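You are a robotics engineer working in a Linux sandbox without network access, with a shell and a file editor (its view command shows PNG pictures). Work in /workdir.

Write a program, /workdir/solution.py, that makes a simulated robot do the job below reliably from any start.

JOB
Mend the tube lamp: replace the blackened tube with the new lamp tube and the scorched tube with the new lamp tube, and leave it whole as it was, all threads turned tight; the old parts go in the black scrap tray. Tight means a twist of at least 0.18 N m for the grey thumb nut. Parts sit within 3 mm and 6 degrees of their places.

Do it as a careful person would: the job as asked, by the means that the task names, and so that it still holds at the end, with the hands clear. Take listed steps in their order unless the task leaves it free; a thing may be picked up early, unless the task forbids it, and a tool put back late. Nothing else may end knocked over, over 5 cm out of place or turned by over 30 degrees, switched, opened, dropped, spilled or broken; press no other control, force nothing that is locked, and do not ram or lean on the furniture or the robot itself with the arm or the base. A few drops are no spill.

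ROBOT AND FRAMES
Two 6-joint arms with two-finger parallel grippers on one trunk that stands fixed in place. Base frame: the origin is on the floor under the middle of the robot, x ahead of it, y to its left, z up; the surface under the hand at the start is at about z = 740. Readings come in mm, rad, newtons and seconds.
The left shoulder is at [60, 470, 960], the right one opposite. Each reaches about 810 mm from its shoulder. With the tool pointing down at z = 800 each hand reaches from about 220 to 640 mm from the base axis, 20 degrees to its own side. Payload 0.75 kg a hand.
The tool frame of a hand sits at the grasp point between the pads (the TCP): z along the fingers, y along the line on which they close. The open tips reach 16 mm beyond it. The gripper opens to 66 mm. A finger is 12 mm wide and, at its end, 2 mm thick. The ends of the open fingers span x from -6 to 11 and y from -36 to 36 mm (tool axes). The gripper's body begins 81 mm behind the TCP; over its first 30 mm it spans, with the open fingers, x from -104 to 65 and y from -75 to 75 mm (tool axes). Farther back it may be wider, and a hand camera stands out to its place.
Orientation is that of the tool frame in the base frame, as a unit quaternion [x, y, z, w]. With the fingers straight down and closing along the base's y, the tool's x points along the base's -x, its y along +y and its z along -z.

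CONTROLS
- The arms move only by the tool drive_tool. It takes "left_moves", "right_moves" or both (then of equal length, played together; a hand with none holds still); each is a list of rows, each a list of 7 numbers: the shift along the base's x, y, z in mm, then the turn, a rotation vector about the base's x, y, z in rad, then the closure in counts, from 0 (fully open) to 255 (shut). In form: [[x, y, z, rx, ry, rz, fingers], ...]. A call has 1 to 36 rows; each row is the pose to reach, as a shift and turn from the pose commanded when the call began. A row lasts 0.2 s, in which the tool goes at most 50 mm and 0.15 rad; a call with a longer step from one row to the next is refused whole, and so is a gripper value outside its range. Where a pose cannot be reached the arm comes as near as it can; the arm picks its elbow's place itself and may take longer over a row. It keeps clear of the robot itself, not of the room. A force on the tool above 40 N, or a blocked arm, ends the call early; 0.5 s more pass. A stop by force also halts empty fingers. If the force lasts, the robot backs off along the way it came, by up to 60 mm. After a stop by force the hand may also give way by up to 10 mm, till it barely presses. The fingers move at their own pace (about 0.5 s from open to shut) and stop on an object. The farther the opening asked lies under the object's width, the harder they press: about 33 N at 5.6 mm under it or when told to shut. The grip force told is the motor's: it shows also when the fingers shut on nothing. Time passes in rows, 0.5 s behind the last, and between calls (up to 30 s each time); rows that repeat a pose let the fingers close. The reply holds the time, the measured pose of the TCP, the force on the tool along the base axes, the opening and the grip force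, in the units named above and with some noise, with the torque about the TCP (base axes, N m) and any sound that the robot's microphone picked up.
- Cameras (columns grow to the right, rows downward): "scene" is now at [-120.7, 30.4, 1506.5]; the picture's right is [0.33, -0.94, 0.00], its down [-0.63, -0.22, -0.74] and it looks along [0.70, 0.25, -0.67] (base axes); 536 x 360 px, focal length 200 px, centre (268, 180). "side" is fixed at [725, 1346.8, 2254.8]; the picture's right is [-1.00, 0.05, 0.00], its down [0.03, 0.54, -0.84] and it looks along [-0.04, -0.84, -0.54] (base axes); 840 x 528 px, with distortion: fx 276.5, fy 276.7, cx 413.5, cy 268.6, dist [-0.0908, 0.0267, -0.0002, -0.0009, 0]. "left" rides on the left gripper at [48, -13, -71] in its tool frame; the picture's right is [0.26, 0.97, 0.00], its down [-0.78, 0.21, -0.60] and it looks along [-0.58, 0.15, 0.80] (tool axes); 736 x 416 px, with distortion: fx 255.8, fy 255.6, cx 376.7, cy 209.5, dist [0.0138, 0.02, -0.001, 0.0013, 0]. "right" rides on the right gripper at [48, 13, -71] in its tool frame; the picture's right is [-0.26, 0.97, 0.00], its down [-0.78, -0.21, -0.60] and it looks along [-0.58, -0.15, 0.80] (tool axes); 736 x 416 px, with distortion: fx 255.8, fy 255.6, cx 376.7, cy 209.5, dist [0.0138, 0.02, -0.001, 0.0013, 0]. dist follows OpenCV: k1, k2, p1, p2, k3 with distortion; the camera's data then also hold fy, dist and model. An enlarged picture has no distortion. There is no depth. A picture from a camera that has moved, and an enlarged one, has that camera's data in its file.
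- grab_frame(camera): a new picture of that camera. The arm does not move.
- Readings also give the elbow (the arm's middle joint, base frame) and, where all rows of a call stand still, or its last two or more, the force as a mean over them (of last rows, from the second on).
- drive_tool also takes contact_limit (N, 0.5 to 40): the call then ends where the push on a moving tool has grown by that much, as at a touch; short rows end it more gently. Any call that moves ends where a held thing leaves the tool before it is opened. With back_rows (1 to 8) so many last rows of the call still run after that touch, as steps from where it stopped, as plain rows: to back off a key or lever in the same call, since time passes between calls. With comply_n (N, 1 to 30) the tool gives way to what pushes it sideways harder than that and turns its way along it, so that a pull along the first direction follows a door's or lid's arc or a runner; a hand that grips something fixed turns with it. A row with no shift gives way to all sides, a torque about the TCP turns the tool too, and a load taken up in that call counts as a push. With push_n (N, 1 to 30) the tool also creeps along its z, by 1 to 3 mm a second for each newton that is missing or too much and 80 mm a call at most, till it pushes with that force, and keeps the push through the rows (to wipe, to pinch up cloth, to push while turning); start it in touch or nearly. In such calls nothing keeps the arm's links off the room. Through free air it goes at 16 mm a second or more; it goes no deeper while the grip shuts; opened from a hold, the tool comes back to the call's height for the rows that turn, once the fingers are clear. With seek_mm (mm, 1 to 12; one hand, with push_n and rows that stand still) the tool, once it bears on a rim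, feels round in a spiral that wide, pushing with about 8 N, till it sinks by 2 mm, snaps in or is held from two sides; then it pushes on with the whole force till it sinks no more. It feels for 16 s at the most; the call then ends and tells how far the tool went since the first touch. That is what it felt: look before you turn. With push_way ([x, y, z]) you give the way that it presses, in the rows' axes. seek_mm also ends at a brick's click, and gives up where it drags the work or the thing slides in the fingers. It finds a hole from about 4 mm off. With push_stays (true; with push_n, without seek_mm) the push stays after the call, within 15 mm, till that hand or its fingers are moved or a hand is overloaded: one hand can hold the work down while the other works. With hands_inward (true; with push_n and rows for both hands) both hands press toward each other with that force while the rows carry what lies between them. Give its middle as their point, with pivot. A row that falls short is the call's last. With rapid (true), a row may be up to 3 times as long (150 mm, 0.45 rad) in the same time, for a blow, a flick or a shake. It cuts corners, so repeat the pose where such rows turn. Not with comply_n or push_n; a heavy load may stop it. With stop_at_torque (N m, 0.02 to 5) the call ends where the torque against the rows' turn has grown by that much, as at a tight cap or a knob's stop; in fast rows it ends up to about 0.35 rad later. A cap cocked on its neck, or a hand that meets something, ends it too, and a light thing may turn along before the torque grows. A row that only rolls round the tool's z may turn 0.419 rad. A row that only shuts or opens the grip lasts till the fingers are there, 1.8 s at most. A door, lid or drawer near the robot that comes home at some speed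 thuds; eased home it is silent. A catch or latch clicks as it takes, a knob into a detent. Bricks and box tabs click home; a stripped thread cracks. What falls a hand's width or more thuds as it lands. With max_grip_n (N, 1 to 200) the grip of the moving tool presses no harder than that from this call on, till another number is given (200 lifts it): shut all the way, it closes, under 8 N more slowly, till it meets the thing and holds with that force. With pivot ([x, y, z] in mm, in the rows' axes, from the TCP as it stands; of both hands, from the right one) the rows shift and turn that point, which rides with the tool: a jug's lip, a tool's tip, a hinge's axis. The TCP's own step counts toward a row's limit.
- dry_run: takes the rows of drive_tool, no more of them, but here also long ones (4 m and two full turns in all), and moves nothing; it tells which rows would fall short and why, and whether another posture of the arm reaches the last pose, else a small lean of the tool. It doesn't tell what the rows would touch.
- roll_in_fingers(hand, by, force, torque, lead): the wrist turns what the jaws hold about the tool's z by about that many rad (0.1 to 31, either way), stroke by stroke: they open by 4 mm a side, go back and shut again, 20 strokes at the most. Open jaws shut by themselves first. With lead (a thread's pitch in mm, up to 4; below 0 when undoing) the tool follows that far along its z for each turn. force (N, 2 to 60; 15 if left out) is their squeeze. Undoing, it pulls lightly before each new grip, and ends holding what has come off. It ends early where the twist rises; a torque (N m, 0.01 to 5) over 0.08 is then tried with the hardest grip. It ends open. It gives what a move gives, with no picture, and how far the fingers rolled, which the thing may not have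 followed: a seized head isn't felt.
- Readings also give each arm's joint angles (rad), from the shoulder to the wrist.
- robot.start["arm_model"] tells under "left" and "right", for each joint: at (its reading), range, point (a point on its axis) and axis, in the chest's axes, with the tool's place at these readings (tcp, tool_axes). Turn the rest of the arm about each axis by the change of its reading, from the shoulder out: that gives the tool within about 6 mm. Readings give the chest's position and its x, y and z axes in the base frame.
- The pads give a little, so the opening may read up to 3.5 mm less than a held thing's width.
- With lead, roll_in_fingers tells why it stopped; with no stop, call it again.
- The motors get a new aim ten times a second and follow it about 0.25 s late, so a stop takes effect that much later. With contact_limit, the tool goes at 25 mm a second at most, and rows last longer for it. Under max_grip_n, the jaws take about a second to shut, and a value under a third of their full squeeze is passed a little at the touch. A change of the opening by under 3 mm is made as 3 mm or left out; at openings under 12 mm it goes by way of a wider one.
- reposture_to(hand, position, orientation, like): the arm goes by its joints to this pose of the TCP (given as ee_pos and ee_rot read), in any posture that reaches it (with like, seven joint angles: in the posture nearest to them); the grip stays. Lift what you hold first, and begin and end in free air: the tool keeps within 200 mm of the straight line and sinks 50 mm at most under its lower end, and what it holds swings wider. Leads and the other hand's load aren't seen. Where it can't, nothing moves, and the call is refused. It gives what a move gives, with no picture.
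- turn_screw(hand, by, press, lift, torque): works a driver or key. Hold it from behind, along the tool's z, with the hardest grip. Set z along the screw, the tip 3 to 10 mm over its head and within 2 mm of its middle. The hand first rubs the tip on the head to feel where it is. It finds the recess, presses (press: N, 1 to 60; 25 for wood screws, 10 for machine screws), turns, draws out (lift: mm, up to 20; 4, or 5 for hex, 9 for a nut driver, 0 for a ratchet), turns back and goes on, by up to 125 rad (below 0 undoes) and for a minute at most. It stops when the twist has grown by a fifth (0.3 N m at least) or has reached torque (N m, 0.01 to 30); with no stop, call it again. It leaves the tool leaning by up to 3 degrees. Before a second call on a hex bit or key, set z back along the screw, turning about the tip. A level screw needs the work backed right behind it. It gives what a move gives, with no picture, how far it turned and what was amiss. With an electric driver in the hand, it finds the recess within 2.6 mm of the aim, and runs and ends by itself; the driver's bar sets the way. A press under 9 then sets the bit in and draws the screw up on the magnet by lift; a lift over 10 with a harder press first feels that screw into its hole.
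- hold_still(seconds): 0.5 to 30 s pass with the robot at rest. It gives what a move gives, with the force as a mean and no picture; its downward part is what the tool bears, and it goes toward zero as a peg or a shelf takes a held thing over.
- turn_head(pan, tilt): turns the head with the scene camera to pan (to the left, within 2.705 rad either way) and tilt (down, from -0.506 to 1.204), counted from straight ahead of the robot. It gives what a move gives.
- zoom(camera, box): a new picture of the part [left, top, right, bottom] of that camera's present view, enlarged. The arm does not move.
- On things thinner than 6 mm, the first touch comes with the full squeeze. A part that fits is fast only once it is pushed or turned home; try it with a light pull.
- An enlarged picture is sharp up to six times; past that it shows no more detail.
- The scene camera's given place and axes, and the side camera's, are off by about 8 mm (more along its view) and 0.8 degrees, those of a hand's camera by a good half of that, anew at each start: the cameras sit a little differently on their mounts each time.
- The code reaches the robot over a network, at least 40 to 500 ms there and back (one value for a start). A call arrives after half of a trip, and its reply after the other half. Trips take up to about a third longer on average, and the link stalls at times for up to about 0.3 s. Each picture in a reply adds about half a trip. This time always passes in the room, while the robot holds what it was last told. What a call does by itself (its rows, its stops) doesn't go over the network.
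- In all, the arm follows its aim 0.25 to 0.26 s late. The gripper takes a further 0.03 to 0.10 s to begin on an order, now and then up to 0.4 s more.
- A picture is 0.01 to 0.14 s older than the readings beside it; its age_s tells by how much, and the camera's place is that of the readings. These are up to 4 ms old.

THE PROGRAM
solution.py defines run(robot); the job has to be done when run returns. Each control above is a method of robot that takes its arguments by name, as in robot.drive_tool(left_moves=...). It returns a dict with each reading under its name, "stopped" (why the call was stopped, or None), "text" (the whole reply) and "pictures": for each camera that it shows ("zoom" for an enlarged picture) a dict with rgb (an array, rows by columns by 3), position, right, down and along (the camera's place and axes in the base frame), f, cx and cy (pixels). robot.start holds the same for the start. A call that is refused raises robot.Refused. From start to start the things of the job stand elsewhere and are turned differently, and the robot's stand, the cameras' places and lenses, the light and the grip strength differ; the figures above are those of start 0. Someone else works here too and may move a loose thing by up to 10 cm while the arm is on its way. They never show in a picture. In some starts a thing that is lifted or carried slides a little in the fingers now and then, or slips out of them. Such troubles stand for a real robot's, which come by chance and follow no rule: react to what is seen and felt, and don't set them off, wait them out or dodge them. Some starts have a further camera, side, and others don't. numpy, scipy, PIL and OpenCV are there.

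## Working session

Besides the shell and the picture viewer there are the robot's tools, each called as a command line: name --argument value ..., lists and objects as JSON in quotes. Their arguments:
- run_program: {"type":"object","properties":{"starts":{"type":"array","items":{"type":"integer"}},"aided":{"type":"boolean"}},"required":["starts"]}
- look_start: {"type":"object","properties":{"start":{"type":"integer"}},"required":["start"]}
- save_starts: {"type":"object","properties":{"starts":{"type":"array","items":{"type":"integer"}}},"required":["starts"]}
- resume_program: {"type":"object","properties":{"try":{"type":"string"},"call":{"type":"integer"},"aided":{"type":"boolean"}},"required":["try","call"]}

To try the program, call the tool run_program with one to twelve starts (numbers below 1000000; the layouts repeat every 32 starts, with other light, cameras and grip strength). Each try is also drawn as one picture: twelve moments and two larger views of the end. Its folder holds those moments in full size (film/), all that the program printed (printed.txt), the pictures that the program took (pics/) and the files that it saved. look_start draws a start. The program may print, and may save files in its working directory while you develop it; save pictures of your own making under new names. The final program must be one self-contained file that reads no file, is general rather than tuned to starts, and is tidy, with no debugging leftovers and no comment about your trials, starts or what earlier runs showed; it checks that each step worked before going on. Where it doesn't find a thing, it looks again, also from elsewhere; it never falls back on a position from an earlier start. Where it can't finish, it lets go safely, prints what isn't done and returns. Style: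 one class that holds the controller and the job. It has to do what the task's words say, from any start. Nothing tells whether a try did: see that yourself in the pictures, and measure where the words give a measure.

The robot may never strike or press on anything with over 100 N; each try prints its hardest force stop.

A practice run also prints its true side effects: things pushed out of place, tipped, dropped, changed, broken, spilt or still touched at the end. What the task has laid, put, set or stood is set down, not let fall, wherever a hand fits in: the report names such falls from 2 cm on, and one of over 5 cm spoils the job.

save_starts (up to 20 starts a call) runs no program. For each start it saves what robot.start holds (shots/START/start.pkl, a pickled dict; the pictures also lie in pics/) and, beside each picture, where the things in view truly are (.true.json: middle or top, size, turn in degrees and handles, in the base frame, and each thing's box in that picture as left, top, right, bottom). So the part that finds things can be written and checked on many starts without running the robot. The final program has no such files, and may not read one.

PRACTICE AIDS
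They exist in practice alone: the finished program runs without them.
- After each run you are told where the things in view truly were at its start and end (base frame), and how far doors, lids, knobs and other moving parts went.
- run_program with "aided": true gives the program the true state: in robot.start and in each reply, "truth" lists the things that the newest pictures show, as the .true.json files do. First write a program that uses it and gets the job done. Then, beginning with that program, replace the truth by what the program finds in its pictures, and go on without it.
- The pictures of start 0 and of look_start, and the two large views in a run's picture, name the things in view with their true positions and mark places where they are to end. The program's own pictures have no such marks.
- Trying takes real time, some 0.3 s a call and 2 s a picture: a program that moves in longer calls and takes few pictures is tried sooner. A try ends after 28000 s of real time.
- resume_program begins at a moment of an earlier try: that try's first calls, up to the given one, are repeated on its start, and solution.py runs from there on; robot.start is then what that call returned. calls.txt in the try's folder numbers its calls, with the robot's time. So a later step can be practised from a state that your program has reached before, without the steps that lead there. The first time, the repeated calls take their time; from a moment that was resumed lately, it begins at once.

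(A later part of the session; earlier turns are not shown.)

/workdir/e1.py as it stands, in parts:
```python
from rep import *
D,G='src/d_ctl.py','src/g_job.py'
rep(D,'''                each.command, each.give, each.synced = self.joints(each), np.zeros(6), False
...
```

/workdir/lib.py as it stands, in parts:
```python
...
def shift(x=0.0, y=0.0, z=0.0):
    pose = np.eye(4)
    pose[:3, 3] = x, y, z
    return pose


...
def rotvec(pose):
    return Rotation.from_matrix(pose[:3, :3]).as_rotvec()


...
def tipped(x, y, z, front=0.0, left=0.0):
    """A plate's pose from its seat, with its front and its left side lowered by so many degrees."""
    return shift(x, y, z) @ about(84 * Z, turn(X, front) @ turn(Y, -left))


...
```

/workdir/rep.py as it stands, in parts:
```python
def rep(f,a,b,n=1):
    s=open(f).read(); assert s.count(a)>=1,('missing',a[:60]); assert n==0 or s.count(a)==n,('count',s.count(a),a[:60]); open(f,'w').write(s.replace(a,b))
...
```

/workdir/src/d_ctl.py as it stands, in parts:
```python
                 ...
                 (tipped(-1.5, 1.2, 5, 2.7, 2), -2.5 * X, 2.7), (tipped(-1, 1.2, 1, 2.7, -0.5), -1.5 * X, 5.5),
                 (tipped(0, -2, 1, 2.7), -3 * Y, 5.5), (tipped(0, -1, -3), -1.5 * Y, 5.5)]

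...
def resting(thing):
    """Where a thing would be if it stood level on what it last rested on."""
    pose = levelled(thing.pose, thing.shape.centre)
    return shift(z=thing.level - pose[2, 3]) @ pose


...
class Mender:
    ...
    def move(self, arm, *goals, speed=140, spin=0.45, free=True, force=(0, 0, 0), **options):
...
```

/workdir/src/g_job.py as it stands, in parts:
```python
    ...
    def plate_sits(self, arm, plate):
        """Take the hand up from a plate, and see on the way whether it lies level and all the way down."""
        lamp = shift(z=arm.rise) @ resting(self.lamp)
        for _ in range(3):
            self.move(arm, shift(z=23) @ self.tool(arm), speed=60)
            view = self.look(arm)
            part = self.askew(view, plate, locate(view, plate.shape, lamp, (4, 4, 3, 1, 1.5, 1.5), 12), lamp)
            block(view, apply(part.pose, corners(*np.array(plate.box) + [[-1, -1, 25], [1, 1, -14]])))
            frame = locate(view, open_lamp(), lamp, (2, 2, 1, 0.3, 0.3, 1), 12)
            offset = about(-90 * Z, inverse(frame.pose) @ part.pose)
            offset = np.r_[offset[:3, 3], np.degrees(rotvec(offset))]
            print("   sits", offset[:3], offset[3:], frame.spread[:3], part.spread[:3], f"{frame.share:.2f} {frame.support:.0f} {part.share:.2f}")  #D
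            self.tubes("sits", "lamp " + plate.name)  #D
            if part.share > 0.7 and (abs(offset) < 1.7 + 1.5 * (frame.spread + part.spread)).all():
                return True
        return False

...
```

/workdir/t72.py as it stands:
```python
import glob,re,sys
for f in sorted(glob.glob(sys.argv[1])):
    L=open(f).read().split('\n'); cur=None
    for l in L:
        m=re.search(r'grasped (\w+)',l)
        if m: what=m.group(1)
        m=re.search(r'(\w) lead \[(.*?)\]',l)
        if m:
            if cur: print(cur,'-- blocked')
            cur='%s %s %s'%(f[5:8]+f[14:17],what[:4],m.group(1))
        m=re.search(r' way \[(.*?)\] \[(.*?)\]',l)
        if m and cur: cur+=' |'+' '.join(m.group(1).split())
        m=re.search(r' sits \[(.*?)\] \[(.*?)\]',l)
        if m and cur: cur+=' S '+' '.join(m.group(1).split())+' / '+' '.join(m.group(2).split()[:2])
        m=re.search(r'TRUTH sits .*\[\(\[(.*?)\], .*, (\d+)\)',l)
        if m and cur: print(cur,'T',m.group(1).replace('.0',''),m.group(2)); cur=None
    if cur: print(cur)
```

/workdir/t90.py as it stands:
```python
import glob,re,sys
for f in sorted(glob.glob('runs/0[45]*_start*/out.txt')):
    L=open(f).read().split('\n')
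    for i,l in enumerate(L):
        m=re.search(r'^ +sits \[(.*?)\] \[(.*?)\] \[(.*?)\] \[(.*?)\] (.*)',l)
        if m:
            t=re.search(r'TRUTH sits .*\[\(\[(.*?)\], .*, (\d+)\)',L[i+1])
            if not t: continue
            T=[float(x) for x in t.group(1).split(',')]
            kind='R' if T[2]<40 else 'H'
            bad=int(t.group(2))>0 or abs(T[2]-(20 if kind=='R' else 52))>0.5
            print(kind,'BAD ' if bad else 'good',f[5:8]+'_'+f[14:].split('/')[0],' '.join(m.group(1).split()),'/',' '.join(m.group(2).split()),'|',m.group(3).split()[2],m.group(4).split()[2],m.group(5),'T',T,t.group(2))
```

```bash
cd /workdir && for s in 280 279 284 202 213; do echo == $s; awk '/CHECKPOINT change_tubes/{p=1} /CHECKPOINT reflector/{p=0} p' runs/055_start$s/out.txt | grep -E "lead|way|sits" | cut -c1-210; done; grep -n "def tipped" -A6 src/a_geo.py; grep -n "def show" -A14 dev/devlib.py
```

```text
== 280
[595] l lead [ 1.2  1.  14.2] t=1216 p=[ -3.3   0.1 119.4] F=[-0.2 -0.7 -5.7] Tz=0.12 w=7.2 f=32.8
[596] l way [0.8 1.4 6. ] [ 2.6 -2.   0.3] short 1.0 t=1218 p=[ -3.7   0.4 111.1] F=[ 1.  -0.5  3.5] Tz=-0.15 w=7.2 f=33.5
[597] l way [-1.9  2.   5.5] [ 2.6 -2.3  0.4] short 0.5 t=1220 p=[ -6.5   1.  110.6] F=[-0.9 -2.7  5.4] Tz=0.13 w=7.2 f=32.5
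[598] l way [-1.5  2.3  5.1] [ 2.7 -0.1  0.6] short 4.0 t=1222 p=[ -5.4   1.3 110.4] F=[-7.5  7.4 12.4] Tz=-0.1 w=7.2 f=33.1
[599] l way [-1.3  2.2  5.1] [ 3.2 -0.5  0.7] short 4.0 t=1223 p=[ -5.4   1.  110.3] F=[ 5.3  1.5 11.9] Tz=-0.23 w=7.2 f=33.2
[600] l way [ 2.8 -1.   2.1] [ 0.4 -0.5  0. ] short 5.1 t=1225 p=[ -1.3  -1.4 107.4] F=[-5.   4.4  8.2] Tz=0.23 w=7.2 f=32.5
   sits [ 0.5 -1.6  4.4] [-0.8  0.8 -0.4] [1.2 0.3 0.1] [0.2 0.1 0.2] 0.89 65 0.92
   TRUTH sits ([375.0, 144.0, 799.0], -104.0) [([0.0, -35.0, 23.0], -103.0, 2)]
   sits [ 2.2 -1.2  2.8] [0.1 2.2 0.3] [0.8 0.3 0.2] [0.3 0.1 0.2] 0.93 99 0.97
   TRUTH sits ([375.0, 144.0, 799.0], -104.0) [([0.0, -35.0, 23.0], -103.0, 2)]
   sits [ 2.3 -0.8  2.1] [0.4 0.5 0.1] [0.7 0.3 0.2] [0.6 0.1 0.4] 0.95 116 0.97
   TRUTH sits ([375.0, 144.0, 799.0], -104.0) [([0.0, -35.0, 23.0], -103.0, 2)]
== 279
[941] l lead [ 0.7  1.3 13.4] t=1831 p=[  2.4   0.4 115. ] F=[  9.2 -10.   -2.5] Tz=-0.01 w=7.2 f=33.1
[942] l way [0.6 1.3 5.7] [ 2.8 -2.  -0.2] short 0.7 t=1833 p=[  2.3   0.4 107.3] F=[ 1.7 -1.7  3.3] Tz=0.02 w=7.2 f=32.9
[943] l way [-0.5  0.9  3.6] [ 2.8 -2.  -0.3] short -1.4 t=1835 p=[  1.1  -0.  105.2] F=[-4.8 -0.3  2.2] Tz=-0.05 w=7.2 f=32.7
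[944] l way [-0.4  0.9  1.8] [2.8 0.2 0. ] short 0.8 t=1837 p=[  1.7   0.1 103.3] F=[-7.2  4.7  3. ] Tz=0.03 w=7.3 f=33.3
[945] l way [-0.3 -1.4  2.8] [ 3.2  0.3 -0. ] short 1.8 t=1838 p=[  1.8  -2.3 104.3] F=[ 3.9 -3.1 -3.4] Tz=-0.03 w=7.2 f=33.5
[946] l way [-0.2 -0.6 -0.8] [ 0.1  0.3 -0.1] short 2.2 t=1840 p=[  1.9  -1.  100.7] F=[-6.7  6.4  4.1] Tz=-0.02 w=7.2 f=32.6
   sits [ 0.4  1.1 -0.8] [-0.   0.5  0.3] [0.8 0.2 0.1] [0.2 0.1 0.2] 0.84 77 0.96
   TRUTH sits ([469.0, 63.0, 799.0], -134.0) [([-1.0, -33.0, 20.0], -134.0, 0)]
== 284
[595] l lead [ 0.6  0.7 13.6] t=1222 p=[ -2.8  -0.3 118.3] F=[ 1.2 -0.7  2. ] Tz=-0.05 w=7.3 f=32.8
[596] l way [1.1 0.3 5.4] [ 2.4 -2.   0.1] short 0.4 t=1224 p=[ -2.2  -0.7 110.1] F=[1.3 0.3 3.5] Tz=-0.19 w=7.3 f=32.9
[597] l way [-1.3  0.7  5.1] [ 2.8 -2.1  0.1] short 0.1 t=1226 p=[ -4.7  -0.4 109.7] F=[ 3.4 -6.3 -2.6] Tz=-0.03 w=7.3 f=33.3
[598] l way [-3.5  1.4 -1.2] [2.2 0.7 0.2] short -2.1 t=1228 p=[ -6.2   0.4 103.7] F=[-2.9  3.4  3. ] Tz=-0.11 w=7.3 f=32.7
[599] l way [-2.  -2.   0.8] [ 3.2  0.2 -0.3] short -0.2 t=1230 p=[ -4.8  -3.2 105.6] F=[ 8.7 -2.9 -4.4] Tz=0.01 w=7.3 f=32.9
[600] l way [-1.5 -1.2 -1.3] [ 0.1 -0.2 -0.2] short 1.7 t=1232 p=[ -4.4  -1.7 103.5] F=[-5.6  9.2  7.1] Tz=0.04 w=7.3 f=32.4
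   sits [-3.8 -0.8  0.2] [1.5 5.3 0.5] [1.  0.3 0.1] [0.3 0.1 0.2] 0.89 83 0.87
   TRUTH sits ([386.0, 117.0, 799.0], -91.0) [([-5.0, -33.0, 20.0], -91.0, 5)]
   sits [-2.4  0.1 -1.1] [ 1.9  5.1 -0.3] [0.8 0.3 0.2] [0.3 0.1 0.2] 0.94 102 0.93
   TRUTH sits ([386.0, 117.0, 799.0], -91.0) [([-5.0, -33.0, 20.0], -91.0, 5)]
   sits [-3.2 -0.1 -0.8] [ 2.   5.3 -0.1] [0.7 0.3 0.2] [0.3 0.1 0.3] 0.96 118 0.94
   TRUTH sits ([386.0, 117.0, 799.0], -91.0) [([-5.0, -33.0, 20.0], -91.0, 5)]
[658] l lead [ 1.1  0.9 15.2] t=1350 p=[ -2.9  -0.2 120.3] F=[-0.6 -0.8 -4. ] Tz=0.12 w=7.3 f=33.5
[659] l way [1.5 0.4 4.6] [ 2.3 -2.2  0.2] short -0.4 t=1352 p=[ -2.6  -0.7 109.7] F=[ 0.7 -0.1  4.2] Tz=-0.2 w=7.3 f=33.1
[660] l way [0.7 0.2 4.9] [ 2.8 -1.9  0. ] short -0.1 t=1354 p=[ -3.3  -1.  109.9] F=[ 4.4 -9.5 -4.3] Tz=-0.02 w=7.3 f=32.9
[661] l way [0.6 0.4 2.9] [2.3 0.3 0.2] short 1.9 t=1356 p=[ -2.8  -0.7 108.1] F=[-3.6  1.   1.5] Tz=-0.06 w=7.3 f=32.8
[662] l way [ 0.9 -1.5  3.3] [2.9 0.1 0.1] short 2.3 t=1358 p=[ -2.6  -2.7 108.5] F=[ 9.3 -4.4 -2.4] Tz=-0.15 w=7.3 f=32.8
[663] l way [ 2.  -1.  -0.9] [ 0.1 -0.3  0.1] short 2.1 t=1360 p=[ -1.6  -1.5 104.3] F=[-3.6  3.1  2.7] Tz=0.17 w=7.3 f=32.9
   sits [ 0.4 -0.4 -0.5] [ 0.  -1.1 -0.9] [1.3 0.3 0.2] [0.2 0.1 0.1] 0.78 69 0.94
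   TRUTH sits ([386.0, 117.0, 799.0], -91.0) [([1.0, -34.0, 20.0], -91.0, 0)]
== 202
[696] r lead [ 1.3 -0.  13.2] t=1443 p=[  2.2  -1.1 126. ] F=[ 0.3  3.1 -4.6] Tz=0.05 w=7.1 f=33.2
[697] r way [1.5 0.2 3.8] [ 2.4 -2.1 -0.1] short -1.1 t=1445 p=[  2.4  -0.9 116.6] F=[-1.2 -1.4  3.1] Tz=0.03 w=7.1 f=32.8
[698] r way [-1.5 -0.8  3.3] [ 2.6 -2.   0. ] short -1.7 t=1447 p=[ -0.5  -2.  116.1] F=[-4.9 -9.2  0.1] Tz=-0.03 w=7.1 f=32.7
[699] r way [-0.8 -0.7  0.7] [ 2.4  0.6 -0. ] short -0.3 t=1449 p=[  1.1  -1.8 113.4] F=[ 5.3 12.  -2.9] Tz=-0.01 w=7.1 f=32.7
[700] r way [ 0.3 -1.6  2.8] [2.9 0.2 0.1] short 1.8 t=1450 p=[  2.1  -2.9 115.5] F=[ 4.3  0.5 -4.5] Tz=0.04 w=7.1 f=33.5
[701] r way [-0.1 -1.2 -0.7] [0.3 0.1 0.2] short 2.3 t=1452 p=[  1.6  -1.4 112.1] F=[ -4.7 -11.7   1.7] Tz=-0.03 w=7.1 f=33.3
   sits [-1.2 -0.5 -0.3] [0.2 1.2 0.4] [1.1 0.3 0.1] [0.3 0.1 0.2] 0.97 92 0.87
   TRUTH sits ([394.0, 76.0, 799.0], -109.0) [([1.0, -34.0, 20.0], -109.0, 0)]
== 213
[573] r lead [-0.3  0.5 14.2] t=1213 p=[  1.1  -0.6 120.9] F=[ 0.1  0.4 -5.6] Tz=0.0 w=7.2 f=33.1
[574] r way [-0.  -0.6  5.2] [ 2.3 -1.7 -0.2] short 0.2 t=1215 p=[  1.5  -1.6 111.9] F=[0.3 1.2 2.4] Tz=0.08 w=7.2 f=33.5
[575] r way [-2.6 -0.3  4.8] [ 2.5 -2.  -0.1] short -0.1 t=1216 p=[ -1.2  -1.3 111.6] F=[ -6.3 -14.6   1.3] Tz=-0.01 w=7.2 f=33.3
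[576] r way [-1.8 -0.1  3.6] [ 2.5  0.6 -0.1] short 2.6 t=1218 p=[  0.4  -1.1 110.2] F=[ 5.9 11.5 -2.2] Tz=0.04 w=7.2 f=33.0
[577] r way [ 0.1 -1.4  3.1] [ 2.8  0.4 -0.1] short 2.1 t=1220 p=[  2.2  -2.5 109.7] F=[12.  16.  -3.7] Tz=0.01 w=7.2 f=33.1
[578] r way [-0.3 -1.1 -0.5] [0.2 0.1 0.2] short 2.5 t=1222 p=[  1.7  -1.4 106.1] F=[ -3.1 -10.    3. ] Tz=-0.01 w=7.2 f=32.9
   sits [-0.  -0.5 -0.2] [-0.1 -0.2 -0.1] [0.9 0.3 0.1] [0.2 0.1 0.2] 0.89 100 0.96
   TRUTH sits ([378.0, 104.0, 799.0], -102.0) [([1.0, -34.0, 20.0], -102.0, 0)]
73:def tipped(x, y, z, front=0.0, left=0.0):
74-    """A plate's pose from its seat, with its front and its left side lowered by so many degrees."""
75-    return shift(x, y, z) @ about(84 * Z, turn(X, front) @ turn(Y, -left))
76-
77-
78-def on_table(x, y, yaw):
79-    return shift(x, y, TABLE) @ turn(Z, yaw)
45:    def show(s, arm, tag='', frame=np.eye(4)):
46-        r = s.reading; T = inverse(frame) @ s.tool(arm); h = arm.name
47-        print(f"[{s.ncall}] {h[0]} {tag} t={r['time_s']:.0f} p={T[:3,3]} F={np.array(r[h+'_wrist_force'])} Tz={r[h+'_torque'][2]} w={r[h+'_gripper_width']} f={r[h+'_finger_force']}")
48-    def tubes(s, tag, name='lamp tube'):
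49-        if s.truth is None: return
50-        T = s.truth or []
51-        L = [t for t in T if t['name'] == 'tube lamp']
52-        print('   TRUTH', tag, L and (L[0]['centre'], L[0]['yaw']), L and [(apply(inverse(shift(*L[0]['centre']) @ turn(Z, L[0]['yaw'])), t['centre']).round().tolist(), t['yaw'], t['tilt']) for t in T if t['name'] == name])
53-    def checkpoint(s, name):
54-        st = {k: v for k, v in s.__dict__.items() if k not in ('robot', 'reading', 'views', 'moves', 'log', 'truth', 'replies')}
55-        pickle.dump(st, open(f'state_{name}.pkl', 'wb')); print('CHECKPOINT', name, s.ncall, s.reading['time_s'])
56-    def restore(s):
57-        n = s.ncall; s.__dict__.update(pickle.loads(zlib.decompress(base64.b64decode(STATE)))); s.ncall += n
58-        for t in [s.lamp, s.hood, s.reflector, s.stock, s.scrap, *getattr(s, 'nuts', [])]:
59-            if t: vars(t).update({**vars(make_thing('', 0, 0, t.pose)), **vars(t)})
```

```bash
cd /workdir && cat src/e_find.py
```

```text
    # ---- finding things

    def fits_in(self, views, shape, low, high, yaws, cell=4.0, floor=TABLE, doubt=(10, 10, 6, 2, 2, 4), swing=False):
        """All fits of a model that stands somewhere in a region, the best first."""
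        fits = []
        for view in views:
            for guess in search(view, shape, low, high, yaws, cell, 2 if len(views) > 1 else 5, floor):
                fits.append(locate(view, shape, guess, doubt, 10, swing))
                fits[-1].view = view
        return sorted(fits, key=lambda fit: -fit.score)

    def survey(self):
        """Look over the table, find the lamp and calibrate both arms on it."""
        for arm in self.arms:
            self.jump(arm, hand([290, -560 * arm.sign, 1060], 0))
        for arm in self.arms:
            self.views += self.overlook(arm)
        shape, doubt = closed_lamp(), (20, 20, 20, 4, 4, 4)
        fits = self.fits_in(self.views[3:7] + self.views[-4:], shape, (280, -200), (620, 480),
                             np.arange(-170, -9, 4.0), doubt=doubt, swing=True)
        if fits[0].share < 0.65:
            raise RuntimeError("the lamp is not to be seen")
        self.lamp = make_thing("lamp", shape, LAMP_BOX, on_table(*fits[0].pose[:2, 3], yaw_of(fits[0].pose)))
        fixes = [(fit.view.arm, fit.view.q, inverse(fit.view.tool) @ fit.pose) for fit in fits
                 if fit.share > 0.65 and fit.score > fits[0].score / 2 and norm((fit.pose - fits[0].pose)[:3, 3]) < 120]
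        for arm in self.arms:
            self.calibrate_joints(fixes)
            for pose in self.viewpoints(arm, apply(self.lamp.pose, [0, 20, FLANGE]), 7, (170, 300), 930):
                self.jump(arm, pose)
                view = self.look(arm)
                self.views.append(view)
                fit = locate(view, shape, self.lamp.pose, doubt, 45, True)
                if fit.share > 0.65 and fit.support > 60:
                    fixes.append((arm, view.q, inverse(view.tool) @ fit.pose))
                    self.calibrate_joints(fixes)
            self.park(arm)
        print(np.degrees(self.left.offsets), np.degrees(self.right.offsets), self.lamp.pose[:2, 3], yaw_of(self.lamp.pose), len(fixes))  #D
        for view in self.views:
            view.tool = forward(view.arm, view.q + view.arm.offsets)
            view.pose = view.tool @ view.arm.camera

    def map_table(self):
        """Find the trays, the table's edges and whatever else stands on it."""
        own = [[view for view in self.views if view.arm is arm] for arm in self.arms]
        trays = []
        for name, shape, views, low, high in (("tube tray", stock_model(), own[0][:5], (280, 200), (640, 780)),
                                              ("scrap tray", scrap_model(), own[1][:5], (280, -580), (660, -20))):
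            fit = self.fits_in(views, shape, low, high, np.arange(-180, 0, 5.0))[0]
            if fit.share < 0.7:
                raise RuntimeError(f"the {name} is not to be seen")
            trays.append(make_thing(name, shape, TRAY_BOX, on_table(*fit.pose[:2, 3], yaw_of(fit.pose))))
        self.stock, self.scrap = trays
        self.scrap.cover = 0.42
        likeness = np.concatenate([wood_likeness(views, self.lamp.pose) for views in own])
        votes, looks = (likeness > 0.55).sum(0), np.isfinite(likeness).sum(0)
        wood = (votes > 0) & (votes >= 0.5 * looks) | (looks == 0) & footprint(self.lamp.pose, LAMP_BOX, 70)
        wood |= footprint(self.lamp.pose, LAMP_BOX, 12)
        rows = np.flatnonzero(wood[:, 30:80].mean(1) > 0.7)
        top = np.zeros_like(wood)
        top[rows[0]:rows[-1] + 1, np.flatnonzero(wood[rows].mean(0) > 0.5)[0]:] = True
        clutter = top & ~wood & (MAP_POINTS[..., 0] > 500)
        for tray in trays:
            clutter &= ~footprint(tray.pose, TRAY_BOX, 25)
        self.from_edge = depths(top)
        self.from_clutter = depths(cv2.morphologyEx(clutter.astype(np.uint8), cv2.MORPH_OPEN, np.ones((9, 9))) == 0)
        self.views = []

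    def look_past(self, arm):
        """A view in which what the hand carries is blanked out."""
        view = self.look(arm)
        if arm.thing:
            block(view, apply(view.tool @ arm.held, corners(*np.array(arm.thing.box) + [[-2], [2]])))
        return view

    def is_apart(self, thing, pose):
        """Whether a place is not that of another thing of the same kind, be it loose or in the lamp."""
        others = [(other.box, other.pose) for other in self.loose if other is not thing]
        others += [(TUBE_BOX, self.lamp.pose @ SOCKETS[k]) for k in self.filled]
        others += [(NUT_BOX, self.stud(nut.arm, nut.side)) for nut in self.nuts if nut.mounted]
        middle = middle_of(thing, pose)
        return all(norm(middle_of(thing, other) - middle) > 17 for box, other in others if box == thing.box)

    def is_plausible(self, view, thing, fit):
        plain = roughness(view, apply(fit.pose, thing.shape.plain)) < 0.24
        return plain and fit.support > 8 and fit.spread[:2].max() < 3.6 and self.is_apart(thing, fit.pose)

    def in_place(self, view, thing, reach):
        """The best fit of a thing where it was last known to be."""
        level = resting(thing)
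        guesses = [level] + [thing.pose] * bool(thing.pose[2, 2] < 0.9993 or abs(thing.pose - level)[2, 3] > 6)
        return best_of(locate(view, thing.shape, guess, STANDING, reach) for guess in guesses)

    def fix(self, arm, thing, reach=25):
        """Correct a thing's place from where the hand is now; tell whether it is seen there.

        A poor fit is also tried farther along the thing's edges, in case it was moved."""
        view, level = self.look_past(arm), resting(thing)
        fit = self.in_place(view, thing, reach)
        if fit.share < 0.9:
            fit = self.askew(view, thing, fit, level)
        if fit.share < 0.85:
            for step in np.concatenate([np.outer((-75, -50, -25, 25, 50, 75), axis) for axis in (X, Y)]):
                rival = locate(view, thing.shape, level @ shift(*step), STANDING, 25)
                better = rival.share > max(fit.share + 0.05, 0.75) and rival.score > fit.score + 3
                if better and self.is_apart(thing, rival.pose):
                    fit = rival
        self.debug("fix " + thing.name, view, thing.shape, fit, thing.pose)  #D
        if not self.believe(view, thing, fit):
            return False
        arm.rise = np.clip((apply(fit.pose, thing.shape.centre) - apply(level, thing.shape.centre))[2], -5, 5)
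        return True

    def refine(self, arm, thing, reach, doubt, *elsewhere):
        """Like fix, for a thing that this hand has just seen from nearby."""
        view, guesses = self.look_past(arm), [shift(z=arm.rise) @ resting(thing), *elsewhere]
        fit = best_of(locate(view, thing.shape, guess, doubt, reach) for guess in guesses)
        self.debug("refine " + thing.name, view, thing.shape, fit, thing.pose)  #D
        return self.believe(view, thing, fit)

    def believe(self, view, thing, fit):
        """Take a fit for the thing's place if it is a good one; tell whether it is."""
        seen = fit.share > thing.share and self.is_plausible(view, thing, fit)
        if seen:
            thing.pose = fit.pose
        return seen

    def askew(self, view, thing, fit, near):
        """The fit, or a clearly better one of the thing lying tilted near a pose."""
        guesses = [near @ about(thing.shape.centre, rotation(np.radians(tilt))) for tilt in thing.tilts]
        rivals = [locate(view, thing.shape, guess, (8, 8, 8, 4, 4, 4), 25) for guess in guesses]
        return best_of([fit] + [rival for rival in rivals if rival.score > fit.score + 4])

    def lying_fits(self, view, thing, yaws, reach):
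        """Fits of a thing that lies about level, in its last known place or round it."""
        levels = [thing.level] + [TABLE + floor for floor in thing.floors if abs(TABLE + floor - thing.level) > 6]
        fits = [fit for level in levels
                for fit in self.fits_in([view], thing.shape, thing.pose[:2, 3] - reach, thing.pose[:2, 3] + reach,
                                        yaws, 1 + size_of(thing) / 120, level, (10, 10, 3, 2, 2, 4))]
        fits.append(self.in_place(view, thing, 12))
        fits[-1].score += 8 * (fits[-1].share > 0.85)
        fits = sorted((fit for fit in fits if self.is_apart(thing, fit.pose)), key=lambda fit: -fit.score)
        return fits + [self.askew(view, thing, fit, fit.pose) for fit in fits[:3] if fits[0].share < 0.9]

    def leaning_fits(self, view, thing, yaws):
        """Good fits of a thing that has fallen from where it was last known to be, and leans on something."""
        pivot, fits = np.r_[thing.pose[:2, 3], TABLE + 60], []
        for slope in (about(pivot, slope) for slope in thing.slopes):
            sloped = Record(**{**vars(view), "pose": inverse(slope) @ view.pose})
            guesses = search(sloped, thing.shape, pivot[:2] - 120, pivot[:2] + 120, yaws, 3.3, 2,
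                             pivot[2] - thing.shape.centre[2])
            fits += [locate(view, thing.shape, slope @ guess, (15, 15, 20, 8, 8, 5), 15) for guess in guesses]
        return [fit for fit in fits if fit.share > 0.8]

    def find(self, arm, thing):
        """Search for a thing round its last known place, from above and from other sides; wider after each mishap."""
        reach = 150 + 40 * min(self.tries, 5)
        middle = facing(arm, shift(*middle_of(thing, resting(thing))))
        yaws = yaw_of(thing.pose) + np.arange(-thing.swing, thing.swing + 1, 5.0)
        beside = [side * arm.sign * Y for side in (230, 170, -230, -170)]
        for offset in beside if arm.thing else reach * np.array([ZERO, 0.85 * Y, -0.85 * Y, -0.6 * X, 0.6 * X]):
            pose = self.aimed(arm, apply(middle, offset), 110 + reach + 0.4 * size_of(thing))
            if pose is None or pose[2, 3] < CARRY_LEVEL - 30:
                continue
            self.travel(arm, pose)
            if not arm.thing and arm.opening < OPEN:
                self.grip(arm, OPEN)
            view = self.look_past(arm)
            for other in thing.shuns:
                block(view, apply(other.pose, corners(*other.box)))
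            fits = self.lying_fits(view, thing, yaws, reach) + self.leaning_fits(view, thing, yaws)
            fits = [fit for fit in fits if self.is_plausible(view, thing, fit)]
            fit = max(fits, key=lambda fit: fit.score * fit.share, default=None)
            if fit: self.debug("find " + thing.name, view, thing.shape, fit, thing.pose)  #D
            if fit and fit.share > 0.72 and fit.cover > thing.cover:
                thing.pose, level = fit.pose, levelled(fit.pose, thing.shape.centre)[2, 3]
                if thing.floors and abs(level - thing.level) > 5:
                    thing.level = level
                return
        raise InterruptedError(f"the {thing.name} is not to be seen")

    def fix_held(self, arm):
        """Measure how the thing lies in the fingers. A larger slip is believed only where it fits clearly better."""
        view, thing = self.look(arm), arm.thing
        guess = view.tool @ between_pads(arm.held)
        fit = locate(view, thing.shape, guess, np.minimum(thing.slip, (2, 2, 1, 0.6, 0.6, 0.6)), 10)
        tilted = [view.tool @ about(PAD, turn(Y, tilt)) @ between_pads(arm.held) for tilt in (0, -6, 6)]
        slipped = best_of(locate(view, thing.shape, pose, thing.slip, 25) for pose in tilted)
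        if slipped.score > fit.score + 1: print(f"      loose {slipped.score:.1f} {slipped.share:.2f} tight {fit.score:.1f} {fit.share:.2f}")  #D
        if slipped.score > fit.score + 4:
            fit = slipped
        self.debug("held " + thing.name, view, thing.shape, fit, guess)  #D
        if fit.share > 0.5:
            arm.held = inverse(view.tool) @ fit.pose

    # ---- taking and leaving things

    def hover(self, arm, thing, relative, opening=None):
        """Bring the hand to a pose that is tied to a thing, and see the thing from there."""
        for _ in range(3):
            self.travel(arm, thing.pose @ relative)
            if opening is not None and opening != arm.opening:
                self.grip(arm, opening)
            expected = thing.pose
            if not self.fix(arm, thing):
                self.find(arm, thing)
            elif norm(difference(thing.pose @ relative, expected @ relative)[:3]) < 15:
                return
        raise InterruptedError(f"the {thing.name} is not where it seemed to be")

    def close_in(self, arm, thing, grip, opening, back=70):
        """Put the open fingers round a grip on a thing, looking on the way down."""
        self.hover(arm, thing, grip @ shift(z=-back), opening)
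        if min(self.reach_margin(arm, shift(z=lift) @ thing.pose @ grip) for lift in (0, 45)) < 0:
            grip = self.long_grip(arm, thing, grip)
        for heights, speed in (((22,), 70), ((6, 0), 40)):
            expected = thing.pose @ grip
            self.move(arm, *[shift(z=height) @ expected for height in heights], speed=speed)
            if not self.fix(arm, thing, 15) or norm(difference(thing.pose @ grip, expected)[:3]) > 9:
                raise InterruptedError(f"the {thing.name} has gone from its place")
        self.settle(arm, thing.pose @ grip, 1.0)
        self.show(arm, "closed in", thing.pose @ grip)  #D
        miss = difference(thing.pose @ grip, self.tool(arm))
        if norm(miss[:2]) > 4 or not -4 < miss[2] < 5:
            raise InterruptedError(f"the fingers don't get round the {thing.name}")

    def grasp(self, arm, thing):
        if abs(self.grip(arm, 0, thing.squeeze) - thing.width) > 3.5:
            raise InterruptedError(f"the fingers missed the {thing.name}")
        arm.thing, arm.held = thing, between_pads(inverse(self.tool(arm)) @ thing.pose)
        self.show(arm, "grasped " + thing.name, thing.pose)  #D

    def pick(self, arm, thing, grip):
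        """Lift a thing that lies free."""
        self.close_in(arm, thing, grip, min(thing.width + 20, 44))
        self.grasp(arm, thing)
        self.move(arm, shift(z=45) @ self.tool(arm), speed=50)
        self.fix_held(arm)

    def let_go(self, arm, room=16):
        """Stop pushing and open the fingers by so much."""
        self.relax(arm)
        if arm.thing:
            arm.thing.pose, arm.thing = self.tool(arm) @ arm.held, None
        self.grip(arm, min(self.width(arm) + room, OPEN))

    def put_down(self, arm, place, room=16):
        """Carry the thing to a place, lower it until it rests there and leave it."""
        thing = arm.thing
        self.travel(arm, shift(z=35) @ place @ inverse(arm.held))
        self.fix_held(arm)
        goal = place @ inverse(arm.held)
        self.move(arm, shift(z=7) @ goal, speed=50)
        thing.level = place[2, 3]
        for depth in range(1, 17, 3):
            self.move(arm, shift(z=-depth) @ goal, speed=15, free=False)
            self.show(arm, f"down {depth}", goal)  #D
            if self.tool(arm)[2, 3] > goal[2, 3] - depth + 2.5:
                break
        else:
            raise InterruptedError(f"the {thing.name} finds nothing to rest on")
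        self.let_go(arm, room)
        self.move(arm, shift(z=45) @ self.tool(arm), speed=60)
```

```bash
cd /workdir && python3 t72.py 'runs/0[45]*_start*/out.txt' | grep refl | cut -c1-150
```

```text
040160 refl l |0.3 1.8 13.7 -- blocked
040160 refl l |1.4 0.4 6.6 |-0.8 1.6 6. |-1.2 1.9 3.5 |-0.4 -1.6 2.3 |0.4 -0.7 0.4 S 1.5 -0.9 0.6 / -0.4 -0.9 S 1.1 -1.2 0.7 / -0.1 -0.9 S 1.5 -1. 0.7
040165 refl l |0.9 0.9 5.4 |-0.6 0.8 5.3 |-0.5 0.9 2.7 |0.8 -1.7 2.7 |1. -1.3 -0.5 S 0.7 -0.8 0.8 / -0.6 -1. S 0.7 -0.8 0. / 0.1 -1.2 S 1. -1.1 0. / 0
040167 refl l |1.1 1.5 5.4 |0.2 1.5 5.3 |0.3 2.3 2.4 |0.8 -1.2 2.4 |1.6 -0. -0.8 S 1.5 -0.2 -0.1 / 0.2 -1. S 1.2 -0.4 -0.1 / 0.1 -1. S 1.5 -0.5 -0.4 /
040168 refl r |1.2 -0.1 5.2 |-1.7 -0.1 5. |-1.8 -0.2 1.7 |-0.5 -1.1 1.9 |-0.9 -0.9 -0.8 S 0.1 -0.1 -0.6 / -0.1 -0.1 S 1.5 -1.4 3.7 / -2.2 0.5 S 3.1 -2
040168 refl r |0.7 -0.9 5.3 |-1.7 0.3 5. |-1.5 0.6 1.8 |-1.1 -1.1 1.8 |-0.6 -1.1 -1. S -0.4 -0.3 -0.4 / 0. 1.5 S 0.9 -1.5 3.7 / -2.1 0.4 S -1.1 -0.6 -
040170 refl l |-0.2 -1.5 3.9 |-0.9 0.8 4.6 |-0.6 1. 2. |-0.3 -1. 2.2 |1.1 -0.8 -0.7 S 0.6 -1.1 0.9 / -0.3 -1. S 0.5 -1.3 1.3 / 0.1 -0.8 S 0.3 -1.3 1.3
040170 refl l |1.5 0.7 6.4 |-0.7 0.3 2.2 |-0.7 0.9 2.3 |-0.4 -1.4 2.8 |1.2 -0.5 -0.4 S 0.9 -0.4 1.2 / -0.8 -0.9 S 1.2 -0.7 0. / 0.6 -1.1 S 1.4 -0.7 -0
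040172 refl l |2.7 1.2 5. |-0.4 0.9 5.1 |-0.4 0.8 2.3 |-0.5 -1.4 3.4 |-0.4 -0.9 -0.5 S -0.2 -1.3 1.1 / 0.1 -1.1 S -0.3 -1.2 1.5 / -0.1 -1.1 S -0.3 -1.
040172 refl l |0.4 0.7 4.2 |-0. 0. 4. |-0.1 1.1 1.4 |0.3 -1.3 2.2 |1.1 -1.2 -0.4 S 0.7 -1.4 1. / 0.1 -0.9 S 0.6 -1.4 1.3 / -0. -0.8 S 0.5 -1.3 1.5 / -
040172 refl l |0.2 -0.4 4.9 |-0. -0.7 2.3 |-0. 0.8 1.9 |0.2 -1.6 3.7 |0.3 -1.3 -0.5 S -0.3 -1.3 0.3 / -0.1 0.8 S -0.2 -1.3 0.8 / -0.1 0.6 S -0.3 -1.3 
040173 refl l |0.1 -0.4 3.2 |-4.1 0.7 4.6 |-3.4 0.8 0.7 |-2.8 -1.3 1.8 |-1.4 -1. -0.5 S 1.5 0.3 2.2 / 1.3 0.9 S 0.7 -0.1 0.4 / 0.3 -0.6 S 0.2 -0.2 -0.
040174 refl l |-0.2 0.6 4.6 |-0.8 0.7 4.9 |-0.6 0.9 1.4 |-0.7 -1.4 1.7 |-0.2 -1.2 -1. S -0.2 -0.9 0.9 / -0.3 -1.2 S -0.3 -1.6 0.6 / 0.2 0.8 S 0.1 -1.3
040175 refl r |0.9 0.4 5. |-2.3 -1.2 4.8 |-2.5 -0.6 6. |-2.4 -1.1 3.7 |-1. -0.8 -0.3 S -0.4 -0.8 -0.3 / 0.1 -0.2 S -0.2 -1. -0.2 / 0.2 -0.3 S -0.3 -1.
040176 refl l |-0.4 1.3 5.5 |-0.8 0.5 4.8 |-0.7 0.8 1.9 |-0.6 -1.2 1.9 |0.1 -0.8 -0.9 S 0.5 -1. 0.4 / 0. -1.3 S 0.5 -1.2 0.4 / 0.3 -1.3 S 0.6 -1.1 0.2
040177 refl l |1.7 0.2 4.9 |-1.3 1.5 4.8 |-1. 1.9 1.4 |-0.6 -0.7 2.5 |-0. -0.1 -1.5 S 2.4 -0.3 -0.3 / 0.2 -0.9 S -0.2 -1.1 1. / -0. -1.1 S -0.1 -1. 1.
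042185 refl l |0.2 0.8 5.8 |-0.6 1.3 3.8 |-0.8 0.9 2.6 |-0.3 -1.7 1.9 |0.8 -0.9 -0.4 S 0.5 -0.2 -0.3 / -0.2 -1.6 T 0, -33, 20 0
042186 refl l |0.9 1.2 5.3 |-2. 1. 5.6 |-1.7 1.5 2.6 |-0.5 -1.7 2.4 |0.6 -1.3 -0.7 S -0.2 -0.1 -0.1 / 0.2 -0.6 T 1, -34, 20 0
042190 refl l |1.6 0.7 4.7 |-1.6 0.9 3.8 |-1.5 0.9 0.7 |-1.5 -1.3 2.3 |0.4 -1.1 -0.8 S 0.4 1.6 0.9 / -1. -1. T 0, -31, 20 0
042191 refl r |1. 0.6 5. |-1.3 1.1 4.8 |-1.1 -0. 1.9 |1.3 -0.7 1.2 |-0.5 -0.6 -1. S -1.4 -0.9 0.3 / -0.2 0.9 T -1, -34, 20 0
042199 refl r |1.8 0.8 5. |-1.8 0.8 5.2 |-1. -0.1 3.6 |-1. -1.3 2.6 |-1.2 -0.8 -0.8 S -2.1 -0.7 -1.4 / -1. 0.1 T -0, -34, 20 0
043211 refl r |1.6 0.4 5. |-1.7 -0.2 4.7 |-1.3 -0.3 3. |0.6 -1.3 1.6 |-1.6 -1. -0.7 S -0.6 -0.8 0.3 / -0.1 1.2 T -2, -34, 20 0
044200 refl r |1.3 0.3 5.3 |-1.7 -0.4 5.1 |-1.2 -0.3 2.4 |1. -1.2 1.6 |0.2 -1.3 -0.6 S -2.7 -0.1 -2.5 / -1.6 0. T 0, -35, 20 0
044201 refl l |1.2 1.6 5.3 |-1.7 1.7 5.9 |-1.2 1.7 2.3 |0.1 -1.6 2.8 |0.8 -1. -0.9 S -0.2 -1. -0.1 / 0.3 -0.5 T 1, -34, 20 0
044203 refl l |1.5 0.7 5.8 |-1.7 0.9 5.2 |-1.7 1.1 1.8 |-1.4 -1.1 2.9 |-0.8 -0.9 -0.4 S 0.3 1.4 0.1 / 0.1 -0.3 T -0, -32, 20 0
044210 refl r |1.9 -0.2 3.2 |0.7 0.7 3.1 |0.6 1.3 2.7 |0.5 -1.1 2.7 |0.7 -1.8 -0.9 S 2.3 -2.4 0. / 1.8 -3. T 6, -35, 20 5
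044213 refl l |0.3 1.3 5.4 |-2.6 2.1 5.5 |-2.1 2.6 2.4 |-0.6 -0.9 2.3 |-0.6 -0.6 -0.7 S 0.8 0.3 0.1 / -0.3 1.3 T 1, -33, 20 0
044214 refl l |1.1 0.4 5.5 |-1.8 0.9 4.5 |-1.6 0.8 2. |-1.2 -1.3 1.8 |-0.6 -1. -0.5 S -0.7 -1. -0.2 / 0.4 -0.5 T -0, -34, 20 0
044215 refl l |0.3 0.7 5.4 |-0.5 -0.1 2.8 |-0.7 1.2 1.8 |-0.1 -0.6 2.8 |0.1 -0.4 -0.4 S -0.3 -0.8 0.6 / -0.1 -1.3 T -1, -33, 20 0
044219 refl l |0.8 1.4 8.2 -- blocked
044219 refl l |0.3 0.8 6.1 |-0. 0.9 5.6 |-0.1 2.2 5.3 |0.1 -0. 5.2 |1.8 0.8 5.1 -- blocked
044219 refl l |-0.3 0.1 3.5 |-0.9 0.3 4.6 |-1.1 1.3 3.4 |-0.5 -1.7 2.2 |0.9 -1.5 0.6 S 0.5 0.9 0.4 / -0.3 1.5 T 2, -32, 20 0
044225 refl r |0.6 0.4 5.4 |-1.8 -1.3 4.6 |-2.3 -0.9 3.8 |-0.7 -2.3 4.2 |-1.4 -1.9 2.2 S -0.1 -2.2 4. / -0.6 -0.5 T -0, -34, 23 2
044225 refl r |0.6 1.7 5.4 |-2.2 -1.1 5.2 |-1.7 -0.8 3.4 |-0. -1.2 1.6 |-0.8 -0.8 -0.6 S -0.9 -0.8 -0.1 / 0.1 1.3 T -0, -34, 20 0
044243 refl r |0.2 1.4 5.2 |-1.9 1.4 5.1 |-1.2 -0.4 2.7 |-0.4 -1.3 2.2 |-0.7 -0.8 -0.9 S -0.5 -0.4 -0.2 / -0. -0.2 T 0, -34, 20 0
046220 refl r |1.2 0.3 3.4 |-2.2 -0.6 4.7 |-2.6 -0.5 3.2 |-1.8 -0.9 2.8 |-0.5 -0.8 -0.7 S -0.1 -0.5 -0.1 / 0.2 1. T 1, -34, 20 0
050260 refl l |0.1 -0.1 3.6 |-0.9 -0.3 5. |-0.6 0.6 2.1 |-0.1 -1.5 2.6 |1.1 -0.6 -0.5 S 0.6 -1.1 0.8 / 0.2 -0.7 T 1, -34, 20 0
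050275 refl r |2. 0.2 4.8 |-1.6 -0.3 5.1 |-1. -0.2 3.9 |-1. -1.4 2.7 |-1.2 -0.9 -0.5 S -0.8 -0.5 -0.4 / -0. -0.2 T -0, -34, 20 0
050285 refl l |0.1 1.3 5.7 |-1.8 2.2 5. |-2.1 2.4 5.1 |-1.7 2.3 5. |2. -1.1 -0.9 S 2. -0.7 -0.3 / 0.2 -0.9 T -0, -34, 20 0
055202 refl r |1.5 0.2 3.8 |-1.5 -0.8 3.3 |-0.8 -0.7 0.7 |0.3 -1.6 2.8 |-0.1 -1.2 -0.7 S -1.2 -0.5 -0.3 / 0.2 1.2 T 1, -34, 20 0
055210 refl l |1.6 1.3 6.3 |-1.3 0.7 6. |-0.8 1.7 2.6 |-0. -1.5 2.6 |0.7 -1. -0.5 S 1.5 -0.7 -0. / -0.2 -1.2 T 1, -34, 20 0
055213 refl r |-0. -0.6 5.2 |-2.6 -0.3 4.8 |-1.8 -0.1 3.6 |0.1 -1.4 3.1 |-0.3 -1.1 -0.5 S -0. -0.5 -0.2 / -0.1 -0.2 T 1, -34, 20 0
055259 refl l |1.4 0.5 5.4 |-1.7 0.5 4.2 |-1.7 1.1 1.1 |-1.3 -0.7 1.8 |-1. -0.5 -1. S -0.6 -0. -0.3 / -0.3 -0.4 T -0, -34, 20 0
055262 refl r |0.1 0.8 6.7 |-2.7 -0.4 3.8 |-2.5 -0.3 3.6 |-1.2 -1.5 3.8 |-1.1 -1.1 -0.7 S 0.3 -0.5 -0. / 0. 1.4 T 1, -34, 20 0
055274 refl l |0.6 -0.1 5.2 |-0.9 0.4 4.8 |-0.9 1.1 1.8 |-0.8 -0.9 2.1 |0.8 -0.8 -0.3 S 2. -0.3 -1. / 0.6 -1.5 T 1, -34, 20 0
055276 refl l |-0.4 0.5 4.9 |-0.6 -0.2 5.1 |-0.3 0.3 1.9 |0.1 -1.4 2.6 |0.4 -1.1 -0.7 S -0.4 -0.4 -0.3 / -0.4 0.2 T -1, -34, 20 0
055279 refl l |0.6 1.3 5.7 |-0.5 0.9 3.6 |-0.4 0.9 1.8 |-0.3 -1.4 2.8 |-0.2 -0.6 -0.8 S 0.4 1.1 -0.8 / -0. 0.5 T -1, -33, 20 0
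055280 refl l |0.8 1.4 6. |-1.9 2. 5.5 |-1.5 2.3 5.1 |-1.3 2.2 5.1 |2.8 -1. 2.1 S 0.5 -1.6 4.4 / -0.8 0.8 T 0, -35, 23 2
055284 refl l |1.1 0.3 5.4 |-1.3 0.7 5.1 |-3.5 1.4 -1.2 |-2. -2. 0.8 |-1.5 -1.2 -1.3 S -3.8 -0.8 0.2 / 1.5 5.3 T -5, -33, 20 5
055284 refl l |1.5 0.4 4.6 |0.7 0.2 4.9 |0.6 0.4 2.9 |0.9 -1.5 3.3 |2. -1. -0.9 S 0.4 -0.4 -0.5 / 0. -1.1 T 1, -34, 20 0
```

```bash
cd /workdir && cat rep.py && python3 - <<'E'
from rep import *
rep('src/d_ctl.py',"(tipped(0, -2, 1, 2.7), -3 * Y, 5.5), (tipped(0, -1, -3), -1.5 * Y, 5.5)]","(tipped(0, -2, 1, 2.7), -3 * Y, 3.6), (tipped(0, -1, -3), -1.5 * Y, 4.4)]")
rep('src/g_job.py',"""        lamp = shift(z=arm.rise) @ resting(self.lamp)
        for _ in range(3):
            self.move(arm, shift(z=23)""","""        lamp, offsets = shift(z=arm.rise) @ resting(self.lamp), []
        for _ in range(3):
            self.move(arm, shift(z=23)""")
rep('src/g_job.py',"""            offset = np.r_[offset[:3, 3], np.degrees(rotvec(offset))]
            print("   sits", offset[:3], offset[3:], frame""","""            offsets.append(np.r_[offset[:3, 3], np.degrees(rotvec(offset))])
            print("   sits", offsets[-1][:3], offsets[-1][3:], frame""")
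rep('src/g_job.py',"""            if part.share > 0.7 and (abs(offset) < 1.7 + 1.5 * (frame.spread + part.spread)).all():""","""            if part.share > 0.7 and (abs(np.median(offsets, 0)) < 1.7 + 1.5 * (frame.spread + part.spread)).all():""")
E
python3 t90.py | grep -B1 -A1 "044_200\|042_199" | head; grep -c . /dev/null; for f in runs/04[2-9]_*/out.txt runs/05*/out.txt; do n=$(grep -c "^   sits" $f); [ $n -gt 2 ] && echo $f $n; done
```

```text
def rep(f,a,b,n=1):
    s=open(f).read(); assert s.count(a)>=1,('missing',a[:60]); assert n==0 or s.count(a)==n,('count',s.count(a),a[:60]); open(f,'w').write(s.replace(a,b))
def meth(f,name,new):
    """replace def name (method or function) by new text"""
    import re
    s=open(f).read(); m=re.search(r'^( *)def '+name+r'\(',s,re.M); assert m,name
    ind=len(m.group(1)); e=re.search(r'\n+(?= {0,%d}\S)|\Z'%ind,s[m.end():]); 
    open(f,'w').write(s[:m.start()]+new.strip('\n')+s[m.end()+e.start():]+('' if e.group(0) else '\n'))
H good 042_191 -1.2 0.2 -0.1 / 0.1 -0.4 -0.2 | 0.8 0.2 1.00 32 0.88 T [-0.0, -33.0, 52.0] 0
R good 042_199 -2.1 -0.7 -1.4 / -1. 0.1 -0. | 0.1 0.2 0.85 64 0.88 T [-0.0, -34.0, 20.0] 0
H good 042_199 -0.1 -0.9 0. / -0. -0.1 0.3 | 0.8 0.2 0.87 27 0.95 T [-1.0, -34.0, 52.0] 0
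R good 043_211 -0.6 -0.8 0.3 / -0.1 1.2 0.5 | 0.1 0.2 0.98 83 0.87 T [-2.0, -34.0, 20.0] 0
R good 044_200 -2.7 -0.1 -2.5 / -1.6 0. 0.7 | 0.1 0.2 0.90 82 0.91 T [0.0, -35.0, 20.0] 0
R good 044_200 0.2 -0.7 -0.1 / -0.2 1.7 1.1 | 0.2 0.2 0.88 79 0.93 T [0.0, -35.0, 20.0] 0
H good 044_200 -0.2 -0.6 0. / -0.1 -0.3 0.3 | 0.8 0.2 0.91 21 0.98 T [1.0, -34.0, 52.0] 0
R good 044_201 -0.2 -1. -0.1 / 0.3 -0.5 0.2 | 0.2 0.2 0.95 59 0.97 T [1.0, -34.0, 20.0] 0
0
runs/044_start200/out.txt 3
runs/044_start210/out.txt 3
runs/044_start225/out.txt 5
runs/044_start243/out.txt 3
runs/055_start280/out.txt 4
runs/055_start284/out.txt 5
```

```bash
cd /workdir && rm -rf src_ctx15a && cp -r src src_ctx15a
./mk.sh dev/all.py && cat dev/all.py && cat mk.sh final.sh && df -h . | tail -1
```

```text
def run(robot):
    develop(robot, lambda m: m.mend())
#!/bin/bash
# usage: mk.sh dev/xN.py [state.pkl] -> solution.py with dev tail
cat src/[a-y]_*.py dev/devlib.py > lib.py; cp lib.py solution.py
if [ -n "$2" ]; then python3 -c "
import base64,zlib,sys; print('STATE=%r'%base64.b64encode(zlib.compress(open('$2','rb').read())))" >> solution.py; fi
cat $1 >> solution.py; python3 -m py_compile solution.py
#!/bin/bash
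# final build -> $1 (default solution.py)
out=${1:-solution.py}
{ cat src/[a-y]_*.py | grep -v '#D$'; printf '\n\ndef run(robot):\n    Mender(robot).mend()\n'; } > $out
python3 -m py_compile $out && python3 chk.py $out; wc -l $out; awk 'length>120' $out | wc -l
/dev/vda        252G  7.3G   74G   9% /
```

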